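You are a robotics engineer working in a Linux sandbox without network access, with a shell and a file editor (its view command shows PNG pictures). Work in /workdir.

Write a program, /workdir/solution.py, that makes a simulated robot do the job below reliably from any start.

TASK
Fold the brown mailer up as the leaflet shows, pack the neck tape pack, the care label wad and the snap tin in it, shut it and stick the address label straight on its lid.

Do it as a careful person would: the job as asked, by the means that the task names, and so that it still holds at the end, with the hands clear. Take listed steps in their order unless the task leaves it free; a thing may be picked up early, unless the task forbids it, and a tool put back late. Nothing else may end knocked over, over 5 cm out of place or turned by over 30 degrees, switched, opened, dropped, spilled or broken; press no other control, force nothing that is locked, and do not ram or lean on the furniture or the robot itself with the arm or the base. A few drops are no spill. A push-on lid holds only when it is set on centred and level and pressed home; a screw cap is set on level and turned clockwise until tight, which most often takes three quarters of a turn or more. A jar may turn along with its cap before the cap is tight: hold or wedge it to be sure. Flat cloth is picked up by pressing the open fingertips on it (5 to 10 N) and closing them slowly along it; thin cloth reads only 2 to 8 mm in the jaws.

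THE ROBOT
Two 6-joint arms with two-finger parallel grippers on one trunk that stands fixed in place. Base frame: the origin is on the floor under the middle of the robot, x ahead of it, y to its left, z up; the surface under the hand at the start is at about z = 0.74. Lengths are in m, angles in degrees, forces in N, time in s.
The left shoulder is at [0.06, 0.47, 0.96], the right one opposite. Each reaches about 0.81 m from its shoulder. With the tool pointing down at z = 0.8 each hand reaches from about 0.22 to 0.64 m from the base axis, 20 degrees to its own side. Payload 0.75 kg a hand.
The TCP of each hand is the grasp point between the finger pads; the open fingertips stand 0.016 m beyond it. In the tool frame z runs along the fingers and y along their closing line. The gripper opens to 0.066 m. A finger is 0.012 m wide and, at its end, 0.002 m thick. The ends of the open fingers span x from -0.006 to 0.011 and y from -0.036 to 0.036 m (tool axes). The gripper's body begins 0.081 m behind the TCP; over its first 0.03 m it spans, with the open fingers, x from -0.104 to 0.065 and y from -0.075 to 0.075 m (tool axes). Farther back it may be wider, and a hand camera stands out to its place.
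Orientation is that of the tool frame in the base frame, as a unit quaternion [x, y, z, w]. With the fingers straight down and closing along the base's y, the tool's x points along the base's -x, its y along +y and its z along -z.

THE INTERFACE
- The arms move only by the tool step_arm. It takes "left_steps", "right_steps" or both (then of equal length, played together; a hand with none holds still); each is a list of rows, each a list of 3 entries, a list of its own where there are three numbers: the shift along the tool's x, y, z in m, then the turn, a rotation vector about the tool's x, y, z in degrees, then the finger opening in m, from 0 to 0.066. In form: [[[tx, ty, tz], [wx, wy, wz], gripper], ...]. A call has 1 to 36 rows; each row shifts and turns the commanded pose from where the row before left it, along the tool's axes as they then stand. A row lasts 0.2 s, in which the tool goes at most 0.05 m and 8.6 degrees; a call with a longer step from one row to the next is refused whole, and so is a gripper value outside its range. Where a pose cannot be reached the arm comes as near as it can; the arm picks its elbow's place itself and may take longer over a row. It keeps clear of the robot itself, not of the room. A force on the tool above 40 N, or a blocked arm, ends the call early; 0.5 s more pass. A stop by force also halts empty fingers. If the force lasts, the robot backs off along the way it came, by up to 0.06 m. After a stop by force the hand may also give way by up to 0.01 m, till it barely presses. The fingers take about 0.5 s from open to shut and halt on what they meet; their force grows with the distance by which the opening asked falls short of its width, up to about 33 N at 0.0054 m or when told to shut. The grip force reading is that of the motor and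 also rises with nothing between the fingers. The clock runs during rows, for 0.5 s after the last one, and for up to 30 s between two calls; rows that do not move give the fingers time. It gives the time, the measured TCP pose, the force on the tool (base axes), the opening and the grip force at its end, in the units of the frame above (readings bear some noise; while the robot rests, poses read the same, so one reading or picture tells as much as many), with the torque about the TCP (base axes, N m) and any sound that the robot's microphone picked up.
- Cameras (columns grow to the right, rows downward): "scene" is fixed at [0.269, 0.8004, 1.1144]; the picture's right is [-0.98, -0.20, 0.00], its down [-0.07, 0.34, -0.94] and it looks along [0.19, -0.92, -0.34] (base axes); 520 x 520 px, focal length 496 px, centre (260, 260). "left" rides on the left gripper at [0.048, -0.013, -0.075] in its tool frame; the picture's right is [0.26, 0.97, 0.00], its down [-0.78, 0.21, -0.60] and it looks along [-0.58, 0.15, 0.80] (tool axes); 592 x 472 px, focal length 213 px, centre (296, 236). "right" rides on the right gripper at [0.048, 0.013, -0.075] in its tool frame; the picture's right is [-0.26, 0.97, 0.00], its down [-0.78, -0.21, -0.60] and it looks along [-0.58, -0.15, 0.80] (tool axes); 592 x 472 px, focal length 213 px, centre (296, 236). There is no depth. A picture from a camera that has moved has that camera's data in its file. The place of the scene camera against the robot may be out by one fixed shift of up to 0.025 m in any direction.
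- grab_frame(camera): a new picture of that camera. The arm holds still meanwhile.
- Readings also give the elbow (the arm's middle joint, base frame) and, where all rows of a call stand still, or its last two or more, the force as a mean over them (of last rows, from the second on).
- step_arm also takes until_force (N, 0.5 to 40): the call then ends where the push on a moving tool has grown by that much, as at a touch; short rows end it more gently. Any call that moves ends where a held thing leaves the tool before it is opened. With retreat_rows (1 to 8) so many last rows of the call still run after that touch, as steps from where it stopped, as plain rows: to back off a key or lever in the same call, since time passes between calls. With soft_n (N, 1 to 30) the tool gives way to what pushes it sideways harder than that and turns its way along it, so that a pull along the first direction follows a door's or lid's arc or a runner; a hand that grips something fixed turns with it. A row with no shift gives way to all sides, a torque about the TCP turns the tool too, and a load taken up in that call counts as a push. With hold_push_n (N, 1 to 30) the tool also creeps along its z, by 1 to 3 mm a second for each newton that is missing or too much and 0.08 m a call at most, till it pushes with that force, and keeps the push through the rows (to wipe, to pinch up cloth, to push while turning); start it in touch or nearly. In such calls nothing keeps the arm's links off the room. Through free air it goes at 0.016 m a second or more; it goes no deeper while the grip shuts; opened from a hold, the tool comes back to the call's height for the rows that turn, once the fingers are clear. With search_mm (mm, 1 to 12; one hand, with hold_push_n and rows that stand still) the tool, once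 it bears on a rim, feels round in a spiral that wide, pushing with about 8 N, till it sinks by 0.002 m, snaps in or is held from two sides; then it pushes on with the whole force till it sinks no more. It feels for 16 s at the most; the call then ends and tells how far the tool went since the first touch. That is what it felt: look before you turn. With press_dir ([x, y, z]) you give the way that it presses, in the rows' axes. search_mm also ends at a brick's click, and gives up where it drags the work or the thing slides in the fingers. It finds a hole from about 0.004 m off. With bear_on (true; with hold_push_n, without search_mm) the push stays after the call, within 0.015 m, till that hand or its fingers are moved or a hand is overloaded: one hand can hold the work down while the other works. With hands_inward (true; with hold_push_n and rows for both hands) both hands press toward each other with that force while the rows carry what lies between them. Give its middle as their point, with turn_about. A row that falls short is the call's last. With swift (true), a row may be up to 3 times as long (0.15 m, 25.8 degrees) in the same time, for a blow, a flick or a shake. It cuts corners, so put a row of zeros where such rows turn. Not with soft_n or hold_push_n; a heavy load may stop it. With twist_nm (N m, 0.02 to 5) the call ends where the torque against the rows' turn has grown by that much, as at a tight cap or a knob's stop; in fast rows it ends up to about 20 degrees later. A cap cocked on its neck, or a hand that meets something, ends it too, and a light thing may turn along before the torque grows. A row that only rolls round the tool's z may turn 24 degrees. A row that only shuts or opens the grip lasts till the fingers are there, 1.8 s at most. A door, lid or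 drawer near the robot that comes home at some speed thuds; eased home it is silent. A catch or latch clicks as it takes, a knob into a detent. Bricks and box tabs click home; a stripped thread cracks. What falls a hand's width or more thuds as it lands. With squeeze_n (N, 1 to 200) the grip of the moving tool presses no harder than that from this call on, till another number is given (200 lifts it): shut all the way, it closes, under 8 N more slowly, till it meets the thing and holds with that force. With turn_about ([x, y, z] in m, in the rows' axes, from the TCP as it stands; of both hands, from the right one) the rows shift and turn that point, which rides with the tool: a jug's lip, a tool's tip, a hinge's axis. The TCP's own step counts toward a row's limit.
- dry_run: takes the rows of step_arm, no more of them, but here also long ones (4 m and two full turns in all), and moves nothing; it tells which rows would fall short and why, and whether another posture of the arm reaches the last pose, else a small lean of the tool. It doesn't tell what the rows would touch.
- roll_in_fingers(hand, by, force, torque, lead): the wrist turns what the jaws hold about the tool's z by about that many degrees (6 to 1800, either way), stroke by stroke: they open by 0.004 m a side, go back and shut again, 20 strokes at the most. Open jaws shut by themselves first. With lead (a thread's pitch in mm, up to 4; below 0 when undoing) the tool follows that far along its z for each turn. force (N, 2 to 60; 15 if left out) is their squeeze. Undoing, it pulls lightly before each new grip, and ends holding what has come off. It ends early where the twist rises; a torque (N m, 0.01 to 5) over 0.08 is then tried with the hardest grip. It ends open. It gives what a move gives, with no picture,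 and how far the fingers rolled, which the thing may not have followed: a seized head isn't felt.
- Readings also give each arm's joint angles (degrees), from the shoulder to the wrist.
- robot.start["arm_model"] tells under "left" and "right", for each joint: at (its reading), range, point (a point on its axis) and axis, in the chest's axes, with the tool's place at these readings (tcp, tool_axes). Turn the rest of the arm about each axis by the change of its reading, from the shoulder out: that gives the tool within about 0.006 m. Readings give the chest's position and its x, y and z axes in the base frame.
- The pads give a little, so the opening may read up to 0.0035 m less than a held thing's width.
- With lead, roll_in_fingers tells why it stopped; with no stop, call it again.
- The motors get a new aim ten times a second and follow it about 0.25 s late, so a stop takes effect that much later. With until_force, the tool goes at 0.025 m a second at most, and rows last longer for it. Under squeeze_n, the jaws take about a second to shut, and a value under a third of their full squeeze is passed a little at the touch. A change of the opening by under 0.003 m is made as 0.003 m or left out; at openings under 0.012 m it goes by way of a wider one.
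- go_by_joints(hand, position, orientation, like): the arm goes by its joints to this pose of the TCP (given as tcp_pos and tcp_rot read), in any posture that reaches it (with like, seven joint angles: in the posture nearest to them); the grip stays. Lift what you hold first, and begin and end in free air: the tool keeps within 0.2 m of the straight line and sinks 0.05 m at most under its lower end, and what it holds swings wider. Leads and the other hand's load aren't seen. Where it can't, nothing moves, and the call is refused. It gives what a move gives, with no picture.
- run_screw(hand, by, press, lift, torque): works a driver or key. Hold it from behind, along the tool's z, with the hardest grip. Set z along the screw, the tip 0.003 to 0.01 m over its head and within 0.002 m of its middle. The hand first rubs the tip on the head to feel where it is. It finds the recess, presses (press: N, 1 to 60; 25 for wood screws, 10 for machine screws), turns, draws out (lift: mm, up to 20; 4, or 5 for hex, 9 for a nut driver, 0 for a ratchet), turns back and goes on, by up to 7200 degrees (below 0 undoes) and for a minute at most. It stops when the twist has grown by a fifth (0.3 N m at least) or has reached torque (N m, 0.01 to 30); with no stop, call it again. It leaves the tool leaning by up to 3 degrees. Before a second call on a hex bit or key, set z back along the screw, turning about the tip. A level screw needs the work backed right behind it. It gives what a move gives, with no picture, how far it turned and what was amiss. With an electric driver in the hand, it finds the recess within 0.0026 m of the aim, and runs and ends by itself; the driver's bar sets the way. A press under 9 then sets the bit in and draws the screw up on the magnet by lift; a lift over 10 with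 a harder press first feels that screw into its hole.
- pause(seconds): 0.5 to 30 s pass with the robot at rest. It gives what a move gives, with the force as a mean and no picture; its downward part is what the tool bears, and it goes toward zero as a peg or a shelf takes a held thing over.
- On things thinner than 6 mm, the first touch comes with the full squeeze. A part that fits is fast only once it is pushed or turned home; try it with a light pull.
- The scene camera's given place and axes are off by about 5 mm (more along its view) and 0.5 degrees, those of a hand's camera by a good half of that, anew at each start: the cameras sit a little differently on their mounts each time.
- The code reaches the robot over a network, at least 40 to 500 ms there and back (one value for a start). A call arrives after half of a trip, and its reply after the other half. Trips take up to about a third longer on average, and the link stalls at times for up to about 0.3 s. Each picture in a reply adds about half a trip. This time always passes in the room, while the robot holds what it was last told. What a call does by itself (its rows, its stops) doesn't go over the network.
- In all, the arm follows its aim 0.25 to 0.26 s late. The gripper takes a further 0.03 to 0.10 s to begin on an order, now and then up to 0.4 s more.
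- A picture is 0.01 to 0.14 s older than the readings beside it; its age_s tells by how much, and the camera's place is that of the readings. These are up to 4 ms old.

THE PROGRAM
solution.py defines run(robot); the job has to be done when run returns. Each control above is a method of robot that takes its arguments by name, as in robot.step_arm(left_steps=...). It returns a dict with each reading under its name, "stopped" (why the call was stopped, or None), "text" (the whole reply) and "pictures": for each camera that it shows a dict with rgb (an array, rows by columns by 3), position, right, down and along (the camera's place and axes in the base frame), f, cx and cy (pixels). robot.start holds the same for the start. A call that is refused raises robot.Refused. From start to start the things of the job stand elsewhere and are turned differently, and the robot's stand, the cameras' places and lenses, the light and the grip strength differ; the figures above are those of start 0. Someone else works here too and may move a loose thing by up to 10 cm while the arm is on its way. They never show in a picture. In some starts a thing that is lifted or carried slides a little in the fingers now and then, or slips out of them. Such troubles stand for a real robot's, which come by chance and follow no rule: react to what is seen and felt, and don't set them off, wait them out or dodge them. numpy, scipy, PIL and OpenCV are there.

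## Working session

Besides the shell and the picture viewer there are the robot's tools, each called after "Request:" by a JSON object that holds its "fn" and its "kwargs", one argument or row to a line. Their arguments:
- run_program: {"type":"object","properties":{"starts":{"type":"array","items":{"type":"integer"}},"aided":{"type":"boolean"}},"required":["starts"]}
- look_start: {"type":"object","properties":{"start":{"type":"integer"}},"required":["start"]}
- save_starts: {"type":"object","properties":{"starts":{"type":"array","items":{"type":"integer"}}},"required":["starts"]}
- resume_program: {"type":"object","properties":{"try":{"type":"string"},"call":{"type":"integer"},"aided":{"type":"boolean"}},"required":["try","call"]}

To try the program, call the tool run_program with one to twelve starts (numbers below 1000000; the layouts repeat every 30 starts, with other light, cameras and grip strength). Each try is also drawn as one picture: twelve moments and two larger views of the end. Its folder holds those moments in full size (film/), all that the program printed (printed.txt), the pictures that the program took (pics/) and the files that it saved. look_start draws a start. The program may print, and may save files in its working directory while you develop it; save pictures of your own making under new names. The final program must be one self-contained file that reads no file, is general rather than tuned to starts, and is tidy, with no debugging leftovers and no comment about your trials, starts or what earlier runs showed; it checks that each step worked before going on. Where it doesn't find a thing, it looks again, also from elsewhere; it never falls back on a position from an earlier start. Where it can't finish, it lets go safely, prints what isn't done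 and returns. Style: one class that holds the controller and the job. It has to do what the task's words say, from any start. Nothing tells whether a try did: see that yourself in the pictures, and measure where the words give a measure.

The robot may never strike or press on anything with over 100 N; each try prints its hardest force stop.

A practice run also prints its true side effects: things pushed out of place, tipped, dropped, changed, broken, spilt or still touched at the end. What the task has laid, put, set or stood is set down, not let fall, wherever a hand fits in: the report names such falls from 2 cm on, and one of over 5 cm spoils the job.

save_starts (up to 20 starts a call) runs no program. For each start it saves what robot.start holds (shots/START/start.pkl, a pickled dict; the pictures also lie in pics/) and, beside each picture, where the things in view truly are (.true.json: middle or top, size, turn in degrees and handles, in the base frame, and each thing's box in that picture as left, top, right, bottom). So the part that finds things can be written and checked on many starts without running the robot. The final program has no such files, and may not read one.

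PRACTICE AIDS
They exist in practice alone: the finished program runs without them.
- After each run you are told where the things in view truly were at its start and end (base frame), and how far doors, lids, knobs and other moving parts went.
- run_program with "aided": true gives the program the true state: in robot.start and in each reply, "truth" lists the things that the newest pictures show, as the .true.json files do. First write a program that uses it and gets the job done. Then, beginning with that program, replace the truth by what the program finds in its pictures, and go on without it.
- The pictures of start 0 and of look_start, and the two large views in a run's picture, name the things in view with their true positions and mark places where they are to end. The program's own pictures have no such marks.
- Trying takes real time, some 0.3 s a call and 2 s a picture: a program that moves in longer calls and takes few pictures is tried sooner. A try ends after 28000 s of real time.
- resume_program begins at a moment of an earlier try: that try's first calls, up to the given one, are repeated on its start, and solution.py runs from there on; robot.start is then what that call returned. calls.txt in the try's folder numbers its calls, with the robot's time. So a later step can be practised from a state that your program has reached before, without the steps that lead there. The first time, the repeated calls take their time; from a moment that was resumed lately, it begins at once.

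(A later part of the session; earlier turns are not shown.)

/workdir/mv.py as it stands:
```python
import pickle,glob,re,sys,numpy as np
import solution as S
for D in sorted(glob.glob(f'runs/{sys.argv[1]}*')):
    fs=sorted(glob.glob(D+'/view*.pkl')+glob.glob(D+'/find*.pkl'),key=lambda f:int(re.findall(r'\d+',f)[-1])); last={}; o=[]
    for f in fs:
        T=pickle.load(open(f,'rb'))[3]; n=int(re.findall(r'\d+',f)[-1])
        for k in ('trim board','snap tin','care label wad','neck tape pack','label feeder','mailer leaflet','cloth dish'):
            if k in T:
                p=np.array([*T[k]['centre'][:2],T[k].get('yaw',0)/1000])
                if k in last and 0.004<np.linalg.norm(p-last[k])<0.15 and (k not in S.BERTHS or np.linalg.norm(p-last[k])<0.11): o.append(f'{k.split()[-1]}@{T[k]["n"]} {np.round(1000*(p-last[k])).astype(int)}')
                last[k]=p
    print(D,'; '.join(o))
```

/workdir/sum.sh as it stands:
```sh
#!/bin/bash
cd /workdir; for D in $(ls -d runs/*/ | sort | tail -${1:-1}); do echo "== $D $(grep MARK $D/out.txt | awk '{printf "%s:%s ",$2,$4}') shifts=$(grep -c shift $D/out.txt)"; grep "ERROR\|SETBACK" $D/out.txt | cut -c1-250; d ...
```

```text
truly, parts that move: brown mailer right front ear turns from 90 (shut) to 0 (open) degrees: -0 at the start, -59.6 to 140.4 on the way, 89.5 at the end; brown mailer front wall turns from 90 (shut) to 0 (open) degrees: 0 at the start, 0 to 157 on the way, 89.3 at the end; brown mailer right outer wall turns from 90 (shut) to 0 (open) degrees: -0 at the start, -1 to 90.4 on the way, 89.6 at the end; brown mailer right wall top turns from 90 (shut) to 0 (open) degrees: 0 at the start, -0.2 to 99.2 on the way, 94.9 at the end; brown mailer right inner wall turns from 90 (shut) to 0 (open) degrees: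 0 at the start, -0.2 to 112.8 on the way, 85 at the end; brown mailer right back ear turns from 90 (shut) to 0 (open) degrees: 0 at the start, -45.3 to 141.7 on the way, 89.5 at the end; brown mailer back wall turns from 90 (shut) to 0 (open) degrees: -0 at the start, -0 to 163 on the way, 90.9 at the end; brown mailer left front ear turns from 90 (shut) to 0 (open) degrees: -0 at the start, -30.4 to 140.8 on the way, 89.5 at the end

start 36: the program ran to its end; ended at 1397 s after 726 calls; force stops 0; side effects: none; picture: runs/108_start36/film.png
truly, at the start (base frame, m): brown mailer middle [0.31, -0.037, 0.741], turned -93.0 degrees; neck tape pack middle [0.534, 0.304, 0.756], turned -97.0 degrees; brown mailer inside top [0.314, -0.037, 0.743], turned -93.0 degrees; care label wad middle [0.397, 0.313, 0.757], turned -90.0 degrees; snap tin middle [0.463, 0.305, 0.757], turned -94.0 degrees; address label middle [0.4, -0.252, 0.816], turned -110.0 degrees; brown mailer back wall middle [0.398, -0.041, 0.741], turned to -0.0 degrees (shut 90.0, open 0.0); trim board middle [0.467, 0.308, 0.744], turned -94.0 degrees; brown mailer right back ear middle [0.392, -0.156, 0.741], turned to 0.0 degrees (shut 90.0, open 0.0); brown mailer left back ear middle [0.402, 0.074, 0.741], turned to 0.0 degrees (shut 90.0, open 0.0); brown mailer right outer wall middle [0.305, -0.162, 0.741], turned to -0.0 degrees (shut 90.0, open 0.0); brown mailer lid middle [0.485, -0.045, 0.741], turned to -0.0 degrees (shut 90.0, open 0.0); brown mailer front wall middle [0.223, -0.033, 0.741], turned to 0.0 degrees (shut 90.0, open 0.0); brown mailer left outer wall middle [0.316, 0.088, 0.741], turned to -0.0 degrees (shut 90.0, open 0.0); brown mailer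 right wall top middle [0.303, -0.197, 0.741], turned to 0.0 degrees (shut 90.0, open 0.0); brown mailer right lid wing middle [0.48, -0.15, 0.741], turned to 0.0 degrees (shut 90.0, open 0.0)
truly, at the end (base frame, m): address label middle [0.322, 0.037, 0.804], turned -87.0 degrees; brown mailer left wall top middle [0.315, 0.124, 0.805], turned to 88.2 degrees (shut 90.0, open 0.0); brown mailer right wall top middle [0.332, -0.056, 0.804], turned to 93.7 degrees (shut 90.0, open 0.0); brown mailer left outer wall middle [0.315, 0.127, 0.773], turned to 89.6 degrees (shut 90.0, open 0.0); brown mailer right outer wall middle [0.332, -0.059, 0.773], turned to 89.6 degrees (shut 90.0, open 0.0); brown mailer left lid wing middle [0.317, 0.115, 0.779], turned to 93.6 degrees (shut 90.0, open 0.0); brown mailer left inner wall middle [0.315, 0.12, 0.774], turned to 91.2 degrees (shut 90.0, open 0.0); brown mailer right lid wing middle [0.332, -0.045, 0.779], turned to 95.4 degrees (shut 90.0, open 0.0); brown mailer right inner wall middle [0.332, -0.052, 0.773], turned to 85.6 degrees (shut 90.0, open 0.0); label feeder middle [0.457, -0.272, 0.777], turned -110.0 degrees; brown mailer lid middle [0.324, 0.034, 0.802], turned to 91.2 degrees (shut 90.0, open 0.0); brown mailer front wall middle [0.267, 0.029, 0.773], turned to 89.2 degrees (shut 90.0, open 0.0); brown mailer tuck flap middle [0.27, 0.029, 0.772], turned to 88.4 degrees (shut 90.0, open 0.0); brown mailer back wall middle [0.379, 0.039, 0.773], turned to 91.2 degrees (shut 90.0, open 0.0); trim board middle [0.47, 0.309, 0.744], turned -93.0 degrees; pressing cloth middle [0.471, -0.508, 0.762], its own corners [[0.421, -0.591, 0.75], [0.525, -0.583, 0.748], [0.528, -0.434, 0.767], [0.392, -0.445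, 0.796]], 35% lying open
truly, parts that move: brown mailer back wall turns from 90 (shut) to 0 (open) degrees: -0 at the start, -0 to 163.2 on the way, 91.2 at the end; brown mailer right back ear turns from 90 (shut) to 0 (open) degrees: 0 at the start, -42.6 to 145.5 on the way, 89.5 at the end; brown mailer left back ear turns from 90 (shut) to 0 (open) degrees: 0 at the start, -78.8 to 145.5 on the way, 89.5 at the end; brown mailer right outer wall turns from 90 (shut) to 0 (open) degrees: -0 at the start, -1.3 to 90.4 on the way, 89.6 at the end; brown mailer lid turns from 90 (shut) to 0 (open) degrees: -0 at the start, -57.7 to 91.3 on the way, 91.2 at the end; brown mailer front wall turns from 90 (shut) to 0 (open) degrees: 0 at the start, 0 to 155.7 on the way, 89.2 at the end; brown mailer left outer wall turns from 90 (shut) to 0 (open) degrees: -0 at the start, -2.4 to 90.4 on the way, 89.6 at the end; brown mailer right wall top turns from 90 (shut) to 0 (open) degrees: 0 at the start, -1.3 to 98.1 on the way, 93.7 at the end
```

```bash
cd /workdir; ./sum.sh 12 | cut -c1-200; python3 mv.py 108 | cut -c1-150
```

```text
== runs/108_start32/ cal:46 walls:182 lbe:203 lears:224 rbe:245 ears:266 left:338 right:416 lwing:458 wings:500 packed:574 shut:624 done:685  shifts=7
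== runs/108_start33/ cal:46 walls:173 lbe:194 lears:215 rbe:248 ears:281 left:352 right:440 lwing:482 wings:514 packed:584 shut:633 done:695  shifts=6
== runs/108_start34/ cal:46 walls:171 lbe:192 lears:213 rbe:234 ears:255 left:349 right:429 lwing:468 wings:530 packed:599 shut:649 done:712  shifts=3
    SETBACK the right wing did not stay folded
== runs/108_start36/ cal:70 walls:194 lbe:227 lears:248 rbe:281 ears:302 left:374 right:473 lwing:515 wings:544 packed:621 shut:661 done:726  shifts=5
== runs/108_start39/ cal:42 walls:167 lbe:188 lears:209 rbe:242 ears:275 left:346 right:427 lwing:468 wings:500 packed:582 shut:619 done:685  shifts=4
== runs/108_start40/ cal:46 walls:149 lbe:170 lears:191 rbe:224 ears:257 left:329 right:409 lwing:448 wings:480 packed:553 shut:603  shifts=5
ERROR Setback('the right hand cannot reach [ 0.4 -0.2  0.8]') run:2125 > nextstep:2124 > go:2107 > label:1963 > fetch_label:1861 > peel_label:1831 > move:409 > rows_to:373
== runs/108_start41/ cal:44 walls:161 lbe:194 lears:215 rbe:248 ears:281 left:352 right:443 lwing:483 wings:515 packed:597 shut:647 done:710  shifts=8
== runs/108_start45/ cal:48 walls:152 lbe:173 lears:194 rbe:227 ears:260 left:331 right:410 lwing:449 wings:479 packed:569 shut:609 done:670  shifts=5
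== runs/108_start46/ cal:66 walls:179 lbe:200 lears:221 rbe:242 ears:263 left:347 right:424 lwing:466 wings:510 packed:586 shut:637 done:700  shifts=5
== runs/108_start47/ cal:46 walls:203 lbe:236 lears:257 rbe:290 ears:323 left:409 right:490 lwing:531 wings:560 packed:625  shifts=10
    SETBACK the lid did not stay shut
    SETBACK the lid did not stay shut
    SETBACK the lid did not stay shut
ERROR Setback('the lid did not stay shut') run:2125 > nextstep:2124 > go:2107 > persist:1935 > shut_with_room_to_label:1977 > shut:1957 > check:1171
== runs/108_start48/ cal:46 walls:169 lbe:190 lears:211 rbe:232 ears:253 left:324 right:403 lwing:445 wings:477 packed:547 shut:599 done:662  shifts=3
== runs/108_start49/ cal:46 walls:149 lbe:170 lears:191 rbe:212 ears:233 left:304 right:391 lwing:433 wings:465 packed:541 shut:592 done:657  shifts=3
runs/108_start32 pack@570 [ 1 -6  1]; tin@586 [17 61  5]; wad@586 [13 61  5]; pack@586 [20 60  5]
runs/108_start33 tin@596 [ 1 29  4]; wad@596 [-3 28  5]; pack@596 [ 5 29  5]
runs/108_start34 wad@595 [ 1  4 -2]; pack@595 [ 1 -4  1]; tin@611 [-1 31  5]; wad@611 [-5 31  5]; pack@611 [ 3 31  5]
runs/108_start36 
runs/108_start39 pack@578 [ 2 -4  2]
runs/108_start40 wad@549 [ 0  4 -2]; tin@565 [-6 31 11]; wad@565 [-15  30  11]
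runs/108_start41 wad@593 [ 0  3 -3]; tin@609 [41 22  0]; wad@609 [40 22  0]; pack@609 [40 21  0]
runs/108_start45 tin@544 [-7 30  1]
runs/108_start46 tin@598 [ 9 19  6]; wad@598 [ 4 19  6]; pack@598 [14 19  7]
runs/108_start47 pack@602 [-3  7 -5]; pack@621 [ 2 -8  0]; tin@637 [23 86 16]; pack@637 [36 84 16]; wad@805 [ 1 -4  0]
runs/108_start48 tin@559 [ 8 -3 10]; wad@559 [ 0 -3 10]; pack@559 [18 -3 10]
runs/108_start49 pack@537 [ 1 -4  1]; tin@553 [-6 36  6]; wad@553 [-11  36   6]; pack@553 [-1 37  6]
```

```bash
cd /workdir && sed -n '/MARK packed/,$p' runs/108_start40/out.txt | grep -v "^    aim" | sed -E 's/ (lfe|lbe|rfe|rbe|lo|lt|li|ro|rt|ri|F|B)=[-0-9?]+//g' | cut -c1-210 | tail -22
```

```text
MARK packed call 553 t 1092.5
    shift [362.2  30.   -2. ] [360.  60.  10.] bow [0. 0. 0.]
    pinch front wall 2.2
[565] see box [0.351, 0.068, 0.741] 10 t0 L=-30? T=61? lw=95 rw=95 | l[-21.9 188.4 170.7] F[ 6 -2 -3] r[ -14.5 -191.9  170.4] F[-2 -3  2]
      fit 1.14 [358.6  62.    8.9] {}
    STAGE 'shut_and_label') [358.6  62.    8.9] ('left ease', 21)
[575] drawn box [0.35, 0.066, 0.742] 10 t0 L=48 T=61 lw=94 rw=95 | l[  2.4  34.9 126.1] F[ 8 -6 -1] r[ 11.6 -90.3  67.9] F[ 2  6 18]
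[578] over box [0.35, 0.066, 0.742] 10 t1 L=20 T=61 lw=94 rw=95 | l[  7.7  32.4 184. ] F[-7  5 -1] r[ 11.6 -90.4  67.9] F[ 2  4 18]
[581] shutting box [0.35, 0.066, 0.741] 10 t0 L=45 T=84 lw=94 rw=95 | l[-20.6  35.  116.4] F[-3  2  4] r[ 11.3 -90.5  67.6] F[ 3  6 17]
[584] shutting box [0.351, 0.066, 0.741] 10 t0 L=56 T=117 lw=94 rw=95 | l[-20.   33.8  99.5] F[ 2 -8  1] r[ 11.5 -90.7  67.5] F[ 3  4 18]
[587] shutting box [0.351, 0.066, 0.741] 9 t0 L=67 T=116 lw=94 rw=95 | l[-24.4  34.7  82.5] F[-1 -3  7] r[ 11.6 -90.7  68. ] F[ 2  4 17]
[590] shutting box [0.351, 0.066, 0.741] 9 t0 L=80 T=98 lw=94 rw=95 | l[-39.1  36.   73. ] F[-3  8  4] r[ 11.3 -90.6  68. ] F[ 2  3 18]
[593] shutting box [0.351, 0.066, 0.741] 9 t0 L=91 T=88 lw=94 rw=95 | l[-41.8  37.   64.7] F[-1  2 13] r[ 11.3 -90.6  68. ] F[ 2  5 17]
[601] see box [0.351, 0.066, 0.741] 9 t0 L=91 T=88 lw=94 rw=95 | l[-18.9 193.1 170.7] F[ 6 -3 -1] r[ -16.6 -188.5  169.9] F[ 5  4 -2]
      fit 1.07 [357.7  59.8   8.3] {'lid': 88.1, 'tuck': 88.0, 'left wing': 88.6, 'right wing': 90.5}
[603] see box [0.351, 0.066, 0.741] 9 t0 L=91 T=88 lw=94 rw=95? | l[-18.7 191.8 170.7] F[ 6 -3 -1] r[ -16.5 -189.8  169.9] F[ 5  4 -2]
      fit 1.07 [357.4  61.    8.3] {}
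MARK shut call 603 t 1168.7
[605] find label [1.0, 0.63] [ 390.6 -220.3   57.6] err [ 4.6 -5.3 -1.4] (0.816, 0, 0)
ERROR Setback('the right hand cannot reach [ 0.4 -0.2  0.8]') run:2125 > nextstep:2124 > go:2107 > label:1963 > fetch_label:1861 > peel_label:1831 > move:409 > rows_to:373
```

```bash
cd /workdir && ls src && wc -l src/*.py && cat src/h_label.py
```

```text
a_head.py
b1_arm.py
b2_room.py
c_see.py
c_things.py
d_job.py
e_fold.py
f_lid.py
g_pack.py
h_label.py
i_job.py
   212 src/a_head.py
   254 src/b1_arm.py
   154 src/b2_room.py
   327 src/c_see.py
   117 src/c_things.py
    66 src/d_job.py
   469 src/e_fold.py
   103 src/f_lid.py
    98 src/g_pack.py
    97 src/h_label.py
   116 src/i_job.py
  2013 total

    # ---------------------------------------------------------------- the label

    @staticmethod
    def label_grip(along, height, gap=0.0):
        """The lower fingertip at the label's right end, in a frame under the label's middle with y along it."""
        turn = rz(90) @ ry(28) @ rz(-14) @ pointing((1, 0, 0), np.array([0, 1.0, 0]))
        return pose((-11, along, height), turn, gap, finger=-np.sign(turn[2, 1]))

    def peel_label(self):
        """Lifts the label's overhanging end on one finger, pinches it and peels the label off along its length."""
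        def at(*stage):
            place = self.places["label"]
            return moved(self.label_grip(*stage), rz(place[2] + 90), (*place[:2], TABLE + FEEDER[2] / 1000))

        if self.rehearsal is not None:
            self.elsewhere += [at(-30, -13, 28), at(-10, 70)]
            return
        for _ in range(4):
            x, y, _ = self.places["label"]
            self.travel("right", Aim(np.array([x - 0.015, y, TABLE + 0.15]), facing(10, 24), OPEN))
            gone = self.spot("right", "label")
            if gone < 0.02:
                break
            if gone == np.inf:
                self.locate("right", "label")
        under = at(-30, -13, 28)
        self.travel("right", drawn_back(under, 0.06))
        self.move({"right": drawn_back(under, 0.025)}, speed=0.05)
        self.settle("right")
        self.move({"right": under}, speed=0.03)
        self.move({"right": [at(-28, -4, 16), at(-27, 2, 9), at(-26.5, 7, 7)]}, speed=0.02, free=False)
        self.grip("right", 0)
        self.way_back["right"] = [at(-10, 70), at(-26.5, 7)]
        self.move({"right": [at(-26, 12), at(-22, 24), at(-16, 39), at(-10, 70)]}, speed=0.03, free=False)

    def hanging_label(self):
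        """How the label hangs from the right hand: its shift from the usual place and its turn, or None if it is not there."""
        if self.rehearsal is not None:
            return np.zeros(3)
        view, middle = self.look("left"), self.tip("right")[0] + rz(self.box[2]) @ LABEL_HANGS
        self.dump([view], "hang")  #D
        layers = self.tint(view, "white"), self.hidden(view, 1.0)
        corners = (self.solid("label", np.array([0, 0, 90])) - UP * TABLE) @ rx(-LABEL_DROOP).T

        def contrasts(x, reach):
            return self.contrast(view, *layers, middle + corners @ rz(self.box[2] + x[2]).T + (*x[:2], 0), reach)

        fits = []
        for x in map(np.array, product((-0.008, 0, 0.008), (0,), (-10, 0, 10))):
            for reach in (5.0, 2.5, 1.5):
                x = self.climb(lambda x: np.nansum(np.tanh(2 * contrasts(x, reach))), x, np.array([0.001, 0.001, 1.5]) * reach)
            fits.append(((contrasts(x, 2.0) > 0.1).mean(), x))
        share, x = max(fits, key=lambda fit: fit[0])
        self.say("hanging", share, x * (1000, 1000, 1))  #D
        return x if share > 0.55 else None

    def fetch_label(self):
        """Brings the label over the lid. Returns the place that the mailer would need for it to land square in the middle."""
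        for _ in range(3):
            self.peel_label()
            for height in (70, 56):
                self.move({"right": self.placed(self.label_grip(-17, 65 + height), 1)}, speed=0.1)
                self.settle("right")
                offset = self.hanging_label()
                if offset is not None:
                    return self.box - offset
            self.way_back.clear()
            self.locate("right", "label")
        raise Setback("the label did not come off its backing")

    def lay_label(self, box):
        """Rolls the label onto the lid from its free end, and pins that end while the fingers come away."""
        def at(along, height, gap=0.0):
            return self.placed(self.label_grip(along, 65 + height, gap), 1, box)

        self.move({"right": at(-17, 50)}, speed=0.05)
        self.settle("right")
        self.way_back.clear()
        self.move({"right": [at(-17, 38), at(-21, 29), at(-25, 18), at(-27, 8)]}, speed=0.02, free=False)
        pin = pose((0, 26, 65), facing(-90, 30), 20)
        self.reach("left", drawn_back(pin, 0.04))
        self.play("left", shifted(pin, UP * 0.005), speed=0.05)
        self.play("left", pushing(pin, 0, 0, -8), speed=0.02, free=False, wait=1)
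        self.move({"right": at(-27, 7, 10)}, speed=0.02, free=False, wait=3)
        self.move({"right": at(-60, 7, 10)}, speed=0.02, free=False)
        self.move({"right": at(-90, 50, 10)}, speed=0.08)
        self.stand_by("right")
        self.let_up("left", back=0.004)

    def press_label(self):
        """Dabs the label down all along; stroking would drag the box."""
        for along in np.linspace(38, -38, 9):
            dab = pose((0, along, 65), facing(-90, 30), 20)
            self.play("left", shifted(dab, UP * 0.008), speed=0.05, free=False)
            self.play("left", dab, pushing(dab, 0, 0, -9), speed=0.03, free=False, wait=2)
            self.play("left", shifted(dab, UP * 0.008), speed=0.03, free=False)
```

```bash
cd /workdir && cat src/i_job.py && sed -n '/MARK packed/,$p' runs/108_start47/out.txt | head -150
```

```text
    # ---------------------------------------------------------------- the job

    def let_go(self):
        """Sets down what is carried, opens the fingers and draws the hands clear."""
        for hand in HANDS[::-1]:
            with suppress(Setback, self.robot.Refused):
                if hand in self.way_back:
                    self.move({hand: self.way_back.pop(hand)}, speed=0.06, free=False)
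                self.move({hand: pushing(self.aim[hand], 0, 0, 0)}, free=False)
                self.grip(hand, min(66, 1000 * self.reading[f"{hand}_finger_gap"] + 20), squeeze_n=200)
                if self.aim[hand].p[2] < TABLE + 0.16:
                    self.move({hand: drawn_back(self.aim[hand], 0.08)}, speed=0.08)
        self.angles.update(floor=0, lift=0)

    def make_room(self, stage):
        """Moves the mailer to where a stage can be done."""
        for _ in range(4):
            goal = self.best_place(stage)
            if goal is self.box:
                break
            self.shift(goal)
        self.say("STAGE", str(stage)[22:], self.box * (1000, 1000, 1), min(self.margins.items(), key=lambda m: m[1]))  #D

    def perform(self, *call):
        self.make_room(methodcaller(*call))
        methodcaller(*call)(self)

    def persist(self, step, ranges):
        """Does a step. After a setback it lets go, looks how far these folds have got, and goes on from there."""
        for _ in range(3):
            try:
                return step()
            except Setback as setback:
                self.say("SETBACK", setback)  #D
                self.let_go()
                self.observe(ranges)
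        step()

    def find_everything(self):
        self.survey()
        self.locate("left", "board", *BERTHS)
        self.locate("right", "label")
        self.observe()

    def roll_right_wall(self):
        self.perform("begin_right_wall")
        self.slide(HANDS, [self.best_place(methodcaller("finish_right_wall"))])
        self.finish_right_wall()

    def shut(self):
        self.stand_by("left")
        self.pin_wall("right")
        self.shut_lid("left")
        self.let_up("left")
        self.let_up("right")
        flaps = ("tuck", "left wing", "right wing")
        self.angles.update(dict.fromkeys(("lid", *flaps), 90))
        self.observe({"lid": (20, 90), **dict.fromkeys(flaps, (10, 90))})
        self.check(self.angles["lid"] > 80, "the lid did not stay shut")
        self.check(all(self.angles[flap] > 50 for flap in flaps), "a flap of the lid sticks out")
        self.angles.update(dict.fromkeys(("lid", *flaps), 90))
        self.glance(HANDS)

    def label(self):
        self.lay_label(self.fetch_label())
        self.press_label()
        self.observe()
        if self.rehearsal is None:
            place = self.find([self.look(h) for h in HANDS], "label", self.box, 0.06)
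            self.check(place is not None, "the label is not on the lid")
            self.check(abs(wrap(place[2] - self.box[2] - 90, 180)) < 10, "the label is not straight")

    def shut_and_label(self):
        self.shut()
        self.label()

    def shut_with_room_to_label(self):
        self.make_room(methodcaller("shut_and_label"))
        self.shut()

    def steps(self):
        """The job in order: what each step is, and what does it."""
        def persistently(step, ranges):
            return partial(self.persist, step, ranges)

        def stage(*call):
            return partial(self.perform, *call)

        def side(hand):
            return {f"{hand} outer": (0, 90), f"{hand} top": (0, 90), f"{hand} inner": (0, 110)}

        yield "finding the things", self.find_everything
        yield "the front and back walls", persistently(
            stage("raise_walls"), {"back": (0, 110), "lid": (-60, 10), "front": (0, 110), "left wing": (0, 45)})
        for hand, wall in product(HANDS, ("back", "front")):
            yield f"the {hand} {wall} ear", persistently(stage("fold_ear", hand, wall), {**WALLS, f"{hand} {wall} ear": (-60, 110)})
        yield "the left wall", persistently(stage("roll_left_wall"), side("left"))
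        yield "the right wall", persistently(self.roll_right_wall, side("right"))
        for hand in HANDS:
            yield f"the lid's {hand} flaps", persistently(
                stage("fold_lid_flaps", hand), {"lid": (-50, 0), "tuck": (0, 90), f"{hand} wing": (0, 120)})
        yield "packing", persistently(stage("pack"), {})
        yield "shutting the lid", persistently(self.shut_with_room_to_label, {"lid": (-40, 90), "tuck": (0, 100)})
        yield "the label", self.label

    def work(self):
        steps = list(self.steps())
        for index, (_, step) in enumerate(steps):
            try:
                step()
            except (Setback, self.robot.Refused) as trouble:
                self.let_go()
                print(f"Stopped, as {trouble}. Not done: {', '.join(name for name, _ in steps[index:])}.")
                return
        print("The mailer is folded, packed, shut and labelled.")
MARK packed call 625 t 1475.4
    shift [359.8  21.3  -5.7] [390. 100.  10.] bow [ 0.  0. -0.]
    pinch front wall 2.3
[637] see box [0.395, 0.107, 0.741] 10 t0 F=90? B=89? L=-31? T=74? lfe=90 lbe=90? rfe=90 rbe=90? lo=90 lt=89 li=90 ro=90 rt=89 ri=91 lw=95 rw=90 | l[-21.1 186.8 169.2] F[ 6 -2 -1] r[ -20.5 -193.3  172. ] F[-6 -4  2]
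      fit 0.95 [388.6 102.9   9.6] {}
    STAGE 'shut_and_label') [388.6 102.9   9.6] ('right ease', 18)
[647] drawn box [0.394, 0.105, 0.741] 10 t0 F=90? B=91 L=47 T=74 lfe=90? lbe=90? rfe=90? rbe=90? lo=90 lt=89 li=90 ro=90 rt=95 ri=85 lw=95 rw=90 | l[  1.4  36.7 125.2] F[ 8 -6  0] r[ 10.9 -88.7  67.4] F[ 0  2 17]
[650] over box [0.394, 0.105, 0.742] 10 t0 F=90 B=91 L=20 T=74 lfe=90? lbe=90? rfe=90? rbe=90? lo=90? lt=89 li=90 ro=90 rt=95 ri=85 lw=95 rw=90 | l[  7.7  33.5 181.7] F[-9  7 -2] r[ 10.9 -88.8  67.3] F[ 1  3 17]
[653] shutting box [0.394, 0.105, 0.741] 10 t0 F=90 B=91 L=40 T=89 lfe=90? lbe=90? rfe=90? rbe=90? lo=90? lt=89 li=90 ro=90 rt=95 ri=85 lw=95 rw=90 | l[-19.   35.3 119.8] F[ 7 -5  3] r[ 10.9 -88.9  67.3] F[ 1  3 17]
    aim [-20.   34.  118.9] 0.06252852594498941 0.0627
[656] shutting box [0.393, 0.105, 0.741] 10 t0 F=90 B=91? L=50 T=124 lfe=90 lbe=90? rfe=90? rbe=90? lo=90? lt=89 li=90 ro=90 rt=95 ri=85 lw=95 rw=90 | l[-16.2  36.3 100.4] F[ 4 -6  0] r[ 10.9 -88.9  67.3] F[ 0  3 17]
    aim [-16.2  34.  101.4] 0.042897298448241805 0.0432
[659] shutting box [0.393, 0.105, 0.741] 10 t0 F=90 B=91? L=64 T=123 lfe=90 lbe=90? rfe=90? rbe=90? lo=90? lt=89 li=90 ro=90 rt=95 ri=85 lw=95 rw=90 | l[-22.1  36.3  83.1] F[ 2 -3  6] r[ 10.9 -88.9  67.3] F[ 0  3 16]
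    aim [-24.  34.  84.] 0.04517409844385854 0.0442
[662] shutting box [0.393, 0.105, 0.741] 10 t0 F=90 B=91? L=78 T=100 lfe=90 lbe=90? rfe=90? rbe=90? lo=90 lt=89 li=90 ro=90 rt=95 ri=85? lw=95 rw=90 | l[-39.1  36.1  73.6] F[-5  8  6] r[ 10.9 -88.9  67.3] F[ 1  3 16]
    aim [-40.2  34.   73.4] 0.062 0.0632
[665] shutting box [0.393, 0.105, 0.741] 10 t0 F=90 B=91? L=78 T=99 lfe=90 lbe=90? rfe=90? rbe=90? lo=90 lt=89 li=90 ro=90 rt=95 ri=85? lw=96 rw=90 | l[-39.2  36.2  77.3] F[-5  8 27] r[ 11.  -89.   67.3] F[ 1  4 16]
    aim [-41.8  34.   66. ] 0.062 0.0631
[673] see box [0.393, 0.104, 0.741] 10 t0 F=90 B=91 L=47 T=89 lfe=90 lbe=90? rfe=90? rbe=90? lo=90 lt=89 li=90 ro=90 rt=94 ri=85 lw=95 rw=90 | l[-18.8 194.  167.9] F[ 6 -1  0] r[ -17.4 -188.6  169.1] F[ 9  6 -3]
      fit 0.86 [387.2 100.4   9.8] {'lid': 48.1, 'tuck': 86.4, 'left wing': 84.3, 'right wing': 93.5}
    SETBACK the lid did not stay shut
[681] see box [0.393, 0.104, 0.741] 10 t0 F=90 B=91 L=47 T=89 lfe=90? lbe=90? rfe=90? rbe=90? lo=90 lt=89 li=90 ro=90 rt=94 ri=85 lw=95 rw=90 | l[-20.8 192.1 169.5] F[ 6 -1 -2] r[ -20.3 -190.1  169.5] F[ 7  5 -3]
      fit 0.9 [387.3 100.1   9.9] {'lid': 48.1, 'tuck': 86.5}
    STAGE 'shut_and_label') [387.3 100.1   9.9] ('left ease', 19)
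[693] drawn box [0.393, 0.103, 0.743] 10 t1 F=90 B=91 L=51 T=89 lfe=90? lbe=90? rfe=90? rbe=90? lo=90 lt=89 li=90 ro=90 rt=94 ri=85? lw=95 rw=90 | l[ -1.5  33.7 123.7] F[ 7 -6 -1] r[ 13.  -90.9  67.8] F[ 1  3 16]
[696] over box [0.392, 0.103, 0.742] 10 t0 F=90 B=91 L=47 T=89 lfe=90? lbe=90? rfe=90? rbe=90? lo=90 lt=89 li=90 ro=90 rt=94 ri=85 lw=95 rw=90 | l[  7.3  35.2 167.9] F[ 2 -1  3] r[ 12.4 -90.5  67.8] F[ 2  3 17]
[699] shutting box [0.392, 0.102, 0.742] 10 t0 F=90 B=91 L=47 T=89 lfe=90? lbe=90? rfe=90? rbe=90? lo=90 lt=89 li=90 ro=90 rt=94 ri=85 lw=95 rw=90 | l[-20.1  35.5 115.2] F[ 8 -7 -1] r[ 12.2 -90.5  67.8] F[ 1  4 16]
    aim [-20.   34.  118.9] 0.06252852594498941 0.0627
[702] shutting box [0.393, 0.102, 0.741] 10 t0 F=90 B=90 L=58 T=122 lfe=90 lbe=90? rfe=90? rbe=90? lo=90 lt=89 li=90 ro=90 rt=94 ri=85 lw=95 rw=90 | l[-17.9  35.2  95.6] F[ 4 -9 -1] r[ 12.2 -90.5  67.8] F[ 2  3 16]
    aim [-16.2  34.  101.4] 0.042897298448241805 0.0432
[705] shutting box [0.393, 0.102, 0.741] 10 t0 F=90 B=90? L=68 T=122 lfe=90 lbe=90? rfe=90? rbe=90? lo=90 lt=89 li=90 ro=90 rt=94 ri=85 lw=95 rw=90 | l[-21.5  35.7  79.6] F[0 0 5] r[ 12.1 -90.8  68. ] F[ 1  3 16]
    aim [-24.  34.  84.] 0.04517409844385854 0.0438
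[708] shutting box [0.393, 0.102, 0.741] 10 t0 F=89 B=91 L=78 T=99 lfe=90 lbe=90? rfe=90 rbe=90? lo=90 lt=89 li=90 ro=90 rt=94 ri=85? lw=95 rw=90 | l[-37.7  33.9  73.9] F[-4  8  5] r[ 12.1 -90.7  67.9] F[ 2  2 16]
    aim [-40.2  34.   73.4] 0.062 0.0621
[711] shutting box [0.393, 0.102, 0.741] 10 t0 F=89 B=91 L=78 T=99 lfe=90 lbe=90? rfe=90? rbe=90? lo=90 lt=89 li=90 ro=90 rt=94 ri=85? lw=96 rw=90 | l[-37.8  33.8  77.1] F[-2  4 31] r[ 12.2 -90.7  67.8] F[ 2  4 14]
    aim [-41.8  34.   66. ] 0.062 0.0619
[719] see box [0.393, 0.102, 0.741] 10 t0 F=89 B=91? L=48 T=89 lfe=90? lbe=90? rfe=90? rbe=90? lo=90 lt=89 li=90 ro=90 rt=94 ri=85 lw=95 rw=90 | l[-19.6 192.  170. ] F[ 6 -1  0] r[ -16.9 -188.7  171. ] F[ 8  6 -2]
      fit 0.88 [386.4  98.3   9.5] {'lid': 49.3, 'tuck': 86.9, 'left wing': 83.9, 'right wing': 92.2}
    SETBACK the lid did not stay shut
[727] see box [0.393, 0.102, 0.741] 10 t0 F=89 B=91? L=48 T=89 lfe=90? lbe=90? rfe=90? rbe=90? lo=90 lt=89 li=90 ro=90 rt=94 ri=85 lw=95 rw=90 | l[-18.6 190.4 169.2] F[-6  2  0] r[ -20.  -190.3  170.1] F[ 8  6 -3]
      fit 0.86 [386.4  98.4   9.7] {'lid': 48.9, 'tuck': 86.3}
    STAGE 'shut_and_label') [386.4  98.4   9.7] ('left ease', 19)
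[736] drawn box [0.392, 0.101, 0.743] 10 t1 F=89 B=91 L=52 T=89 lfe=90? lbe=90? rfe=90? rbe=90? lo=90 lt=89 li=90 ro=90 rt=94 ri=85? lw=95 rw=90 | l[ -3.1  33.9 122.7] F[ 8 -6 -1] r[ 11.7 -91.1  67.8] F[ 1  3 16]
[739] over box [0.392, 0.1, 0.743] 10 t1 F=89 B=91 L=48 T=89 lfe=90? lbe=90? rfe=90? rbe=90? lo=90 lt=89 li=90 ro=90 rt=94 ri=85 lw=95 rw=90 | l[  6.5  35.6 168.1] F[ 0 -1  2] r[ 11.4 -91.1  67.7] F[ 2  2 17]
[742] shutting box [0.392, 0.1, 0.742] 10 t1 F=89 B=91 L=48 T=89 lfe=90? lbe=90? rfe=90? rbe=90? lo=90 lt=89 li=90 ro=90 rt=94 ri=85 lw=95 rw=90 | l[-20.1  35.2 116.4] F[ 9 -8 -2] r[ 11.3 -91.1  67.6] F[ 2  3 17]
    aim [-20.   34.  118.9] 0.06252852594498941 0.0623
[745] shutting box [0.392, 0.1, 0.741] 9 t0 F=89 B=90 L=58 T=122 lfe=90 lbe=90? rfe=90? rbe=90? lo=90 lt=89 li=90 ro=90 rt=94 ri=85 lw=95 rw=90 | l[-18.2  35.1  97.4] F[ 4 -8 -1] r[ 11.3 -91.1  67.6] F[ 2  3 16]
    aim [-16.2  34.  101.4] 0.042897298448241805 0.0428
[748] shutting box [0.392, 0.1, 0.741] 9 t0 F=89 B=91? L=67 T=122 lfe=90 lbe=90? rfe=90? rbe=90? lo=90 lt=89 li=90 ro=90 rt=94 ri=85 lw=95 rw=90 | l[-21.7  35.9  79.1] F[ 0 -1  5] r[ 11.3 -91.2  67.6] F[ 1  4 16]
    aim [-24.  34.  84.] 0.04517409844385854 0.0437
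[751] shutting box [0.392, 0.1, 0.741] 9 t0 F=89 B=91 L=78 T=99 lfe=90 lbe=90? rfe=90 rbe=90? lo=90 lt=89 li=90 ro=90 rt=94 ri=85? lw=96 rw=90 | l[-39.1  34.8  74.3] F[-6 10  8] r[ 11.4 -91.2  67.6] F[ 2  3 16]
    aim [-40.2  34.   73.4] 0.062 0.0617
[754] shutting box [0.392, 0.1, 0.741] 9 t0 F=89 B=91 L=79 T=99 lfe=90 lbe=90? rfe=90 rbe=90? lo=90 lt=89 li=90 ro=90 rt=94 ri=85? lw=96 rw=90 | l[-39.1  34.8  77.5] F[-6  8 30] r[ 11.4 -91.2  67.5] F[ 2  4 16]
    aim [-41.8  34.   66. ] 0.062 0.0614
[762] see box [0.392, 0.1, 0.741] 9 t0 F=89 B=91? L=48 T=89 lfe=90? lbe=90? rfe=90? rbe=90? lo=90 lt=89 li=90 ro=90 rt=94 ri=85 lw=95 rw=90 | l[-20.5 191.9 170.8] F[ 6 -1 -1] r[ -16.8 -187.4  169.8] F[ 8  5 -2]
      fit 0.92 [385.7  96.2   9.3] {'lid': 49.2, 'tuck': 87.0, 'left wing': 84.1, 'right wing': 93.5}
    SETBACK the lid did not stay shut
[770] see box [0.392, 0.1, 0.741] 9 t0 F=89 B=91? L=48 T=89 lfe=90? lbe=90? rfe=90? rbe=90? lo=90 lt=89 li=90 ro=90 rt=94 ri=85 lw=95 rw=90 | l[-20.2 190.5 168.9] F[-6  2  1] r[ -18.9 -189.4  170.3] F[ 8  5 -1]
      fit 0.93 [386.3  96.    9.2] {'lid': 49.2, 'tuck': 86.7}
    STAGE 'shut_and_label') [386.3  96.    9.2] ('right ease', 18)
[779] drawn box [0.391, 0.098, 0.744] 10 t2 F=89 B=91 L=53 T=89 lfe=90? lbe=90? rfe=90? rbe=90? lo=90 lt=89 li=90 ro=90 rt=95 ri=85? lw=95 rw=90 | l[ -2.6  33.4 122.4] F[ 7 -8 -1] r[ 11.8 -90.6  67.9] F[ 0  2 16]
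[782] over box [0.391, 0.098, 0.744] 10 t1 F=89 B=91 L=48 T=89 lfe=90? lbe=90? rfe=90? rbe=90? lo=90 lt=89 li=90 ro=90 rt=95 ri=85 lw=95 rw=90 | l[  5.8  35.1 166.7] F[ 1 -1  3] r[ 11.8 -90.7  67.9] F[ 0  2 16]
[785] shutting box [0.391, 0.098, 0.743] 10 t1 F=89 B=91 L=48 T=89 lfe=90? lbe=90? rfe=90? rbe=90? lo=90 lt=89 li=90 ro=90 rt=95 ri=85 lw=95 rw=90 | l[-21.6  33.3 117.1] F[ 9 -7 -1] r[ 11.5 -90.7  67.8] F[ 2  2 14]
    aim [-20.   34.  118.9] 0.06252852594498941 0.0621
[788] shutting box [0.392, 0.097, 0.741] 9 t0 F=89 B=90 L=58 T=120 lfe=90 lbe=90? rfe=90? rbe=90? lo=90 lt=89 li=90 ro=90 rt=95 ri=85 lw=95 rw=90 | l[-18.5  34.2  98.2] F[ 5 -9 -1] r[ 11.1 -90.3  67.8] F[ 2  4 16]
    aim [-16.2  34.  101.4] 0.042897298448241805 0.0436
[791] shutting box [0.393, 0.097, 0.741] 9 t0 F=89 B=90 L=68 T=119 lfe=90 lbe=90? rfe=90? rbe=90? lo=90 lt=89 li=90 ro=90 rt=95 ri=85 lw=95 rw=90 | l[-22.6  36.   80.7] F[ 1 -3  4] r[ 11.1 -90.3  67.8] F[ 1  3 16]
    aim [-24.  34.  84.] 0.04517409844385854 0.0438
[794] shutting box [0.392, 0.097, 0.741] 9 t0 F=89 B=91 L=78 T=99 lfe=90 lbe=90? rfe=90 rbe=90? lo=90 lt=89 li=90 ro=90 rt=95 ri=85? lw=95 rw=90 | l[-38.4  36.   74. ] F[-4  9  6] r[ 11.1 -90.4  67.7] F[ 1  3 16]
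    aim [-40.2  34.   73.4] 0.062 0.0621
[797] shutting box [0.392, 0.097, 0.741] 9 t0 F=89 B=91 L=79 T=99 lfe=90 lbe=90? rfe=90 rbe=90? lo=90 lt=89 li=90 ro=90 rt=95 ri=85? lw=96 rw=90 | l[-38.3  35.6  77.6] F[-6  9 30] r[ 11.5 -90.9  67.7] F[ 3  5 14]
    aim [-41.8  34.   66. ] 0.062 0.0617
[805] see box [0.392, 0.097, 0.742] 9 t0 F=89 B=91? L=48 T=89 lfe=90? lbe=90? rfe=90? rbe=90? lo=90 lt=89 li=90 ro=90 rt=95 ri=85 lw=95 rw=90 | l[-20.8 192.4 168.9] F[ 7 -2 -2] r[ -16.8 -187.5  170.3] F[ 8  6 -2]
      fit 0.92 [386.   93.5   8.6] {'lid': 49.1, 'tuck': 86.8, 'left wing': 83.8, 'right wing': 93.1}
ERROR Setback('the lid did not stay shut') run:2125 > nextstep:2124 > go:2107 > persist:1935 > shut_with_room_to_label:1977 > shut:1957 > check:1171
```

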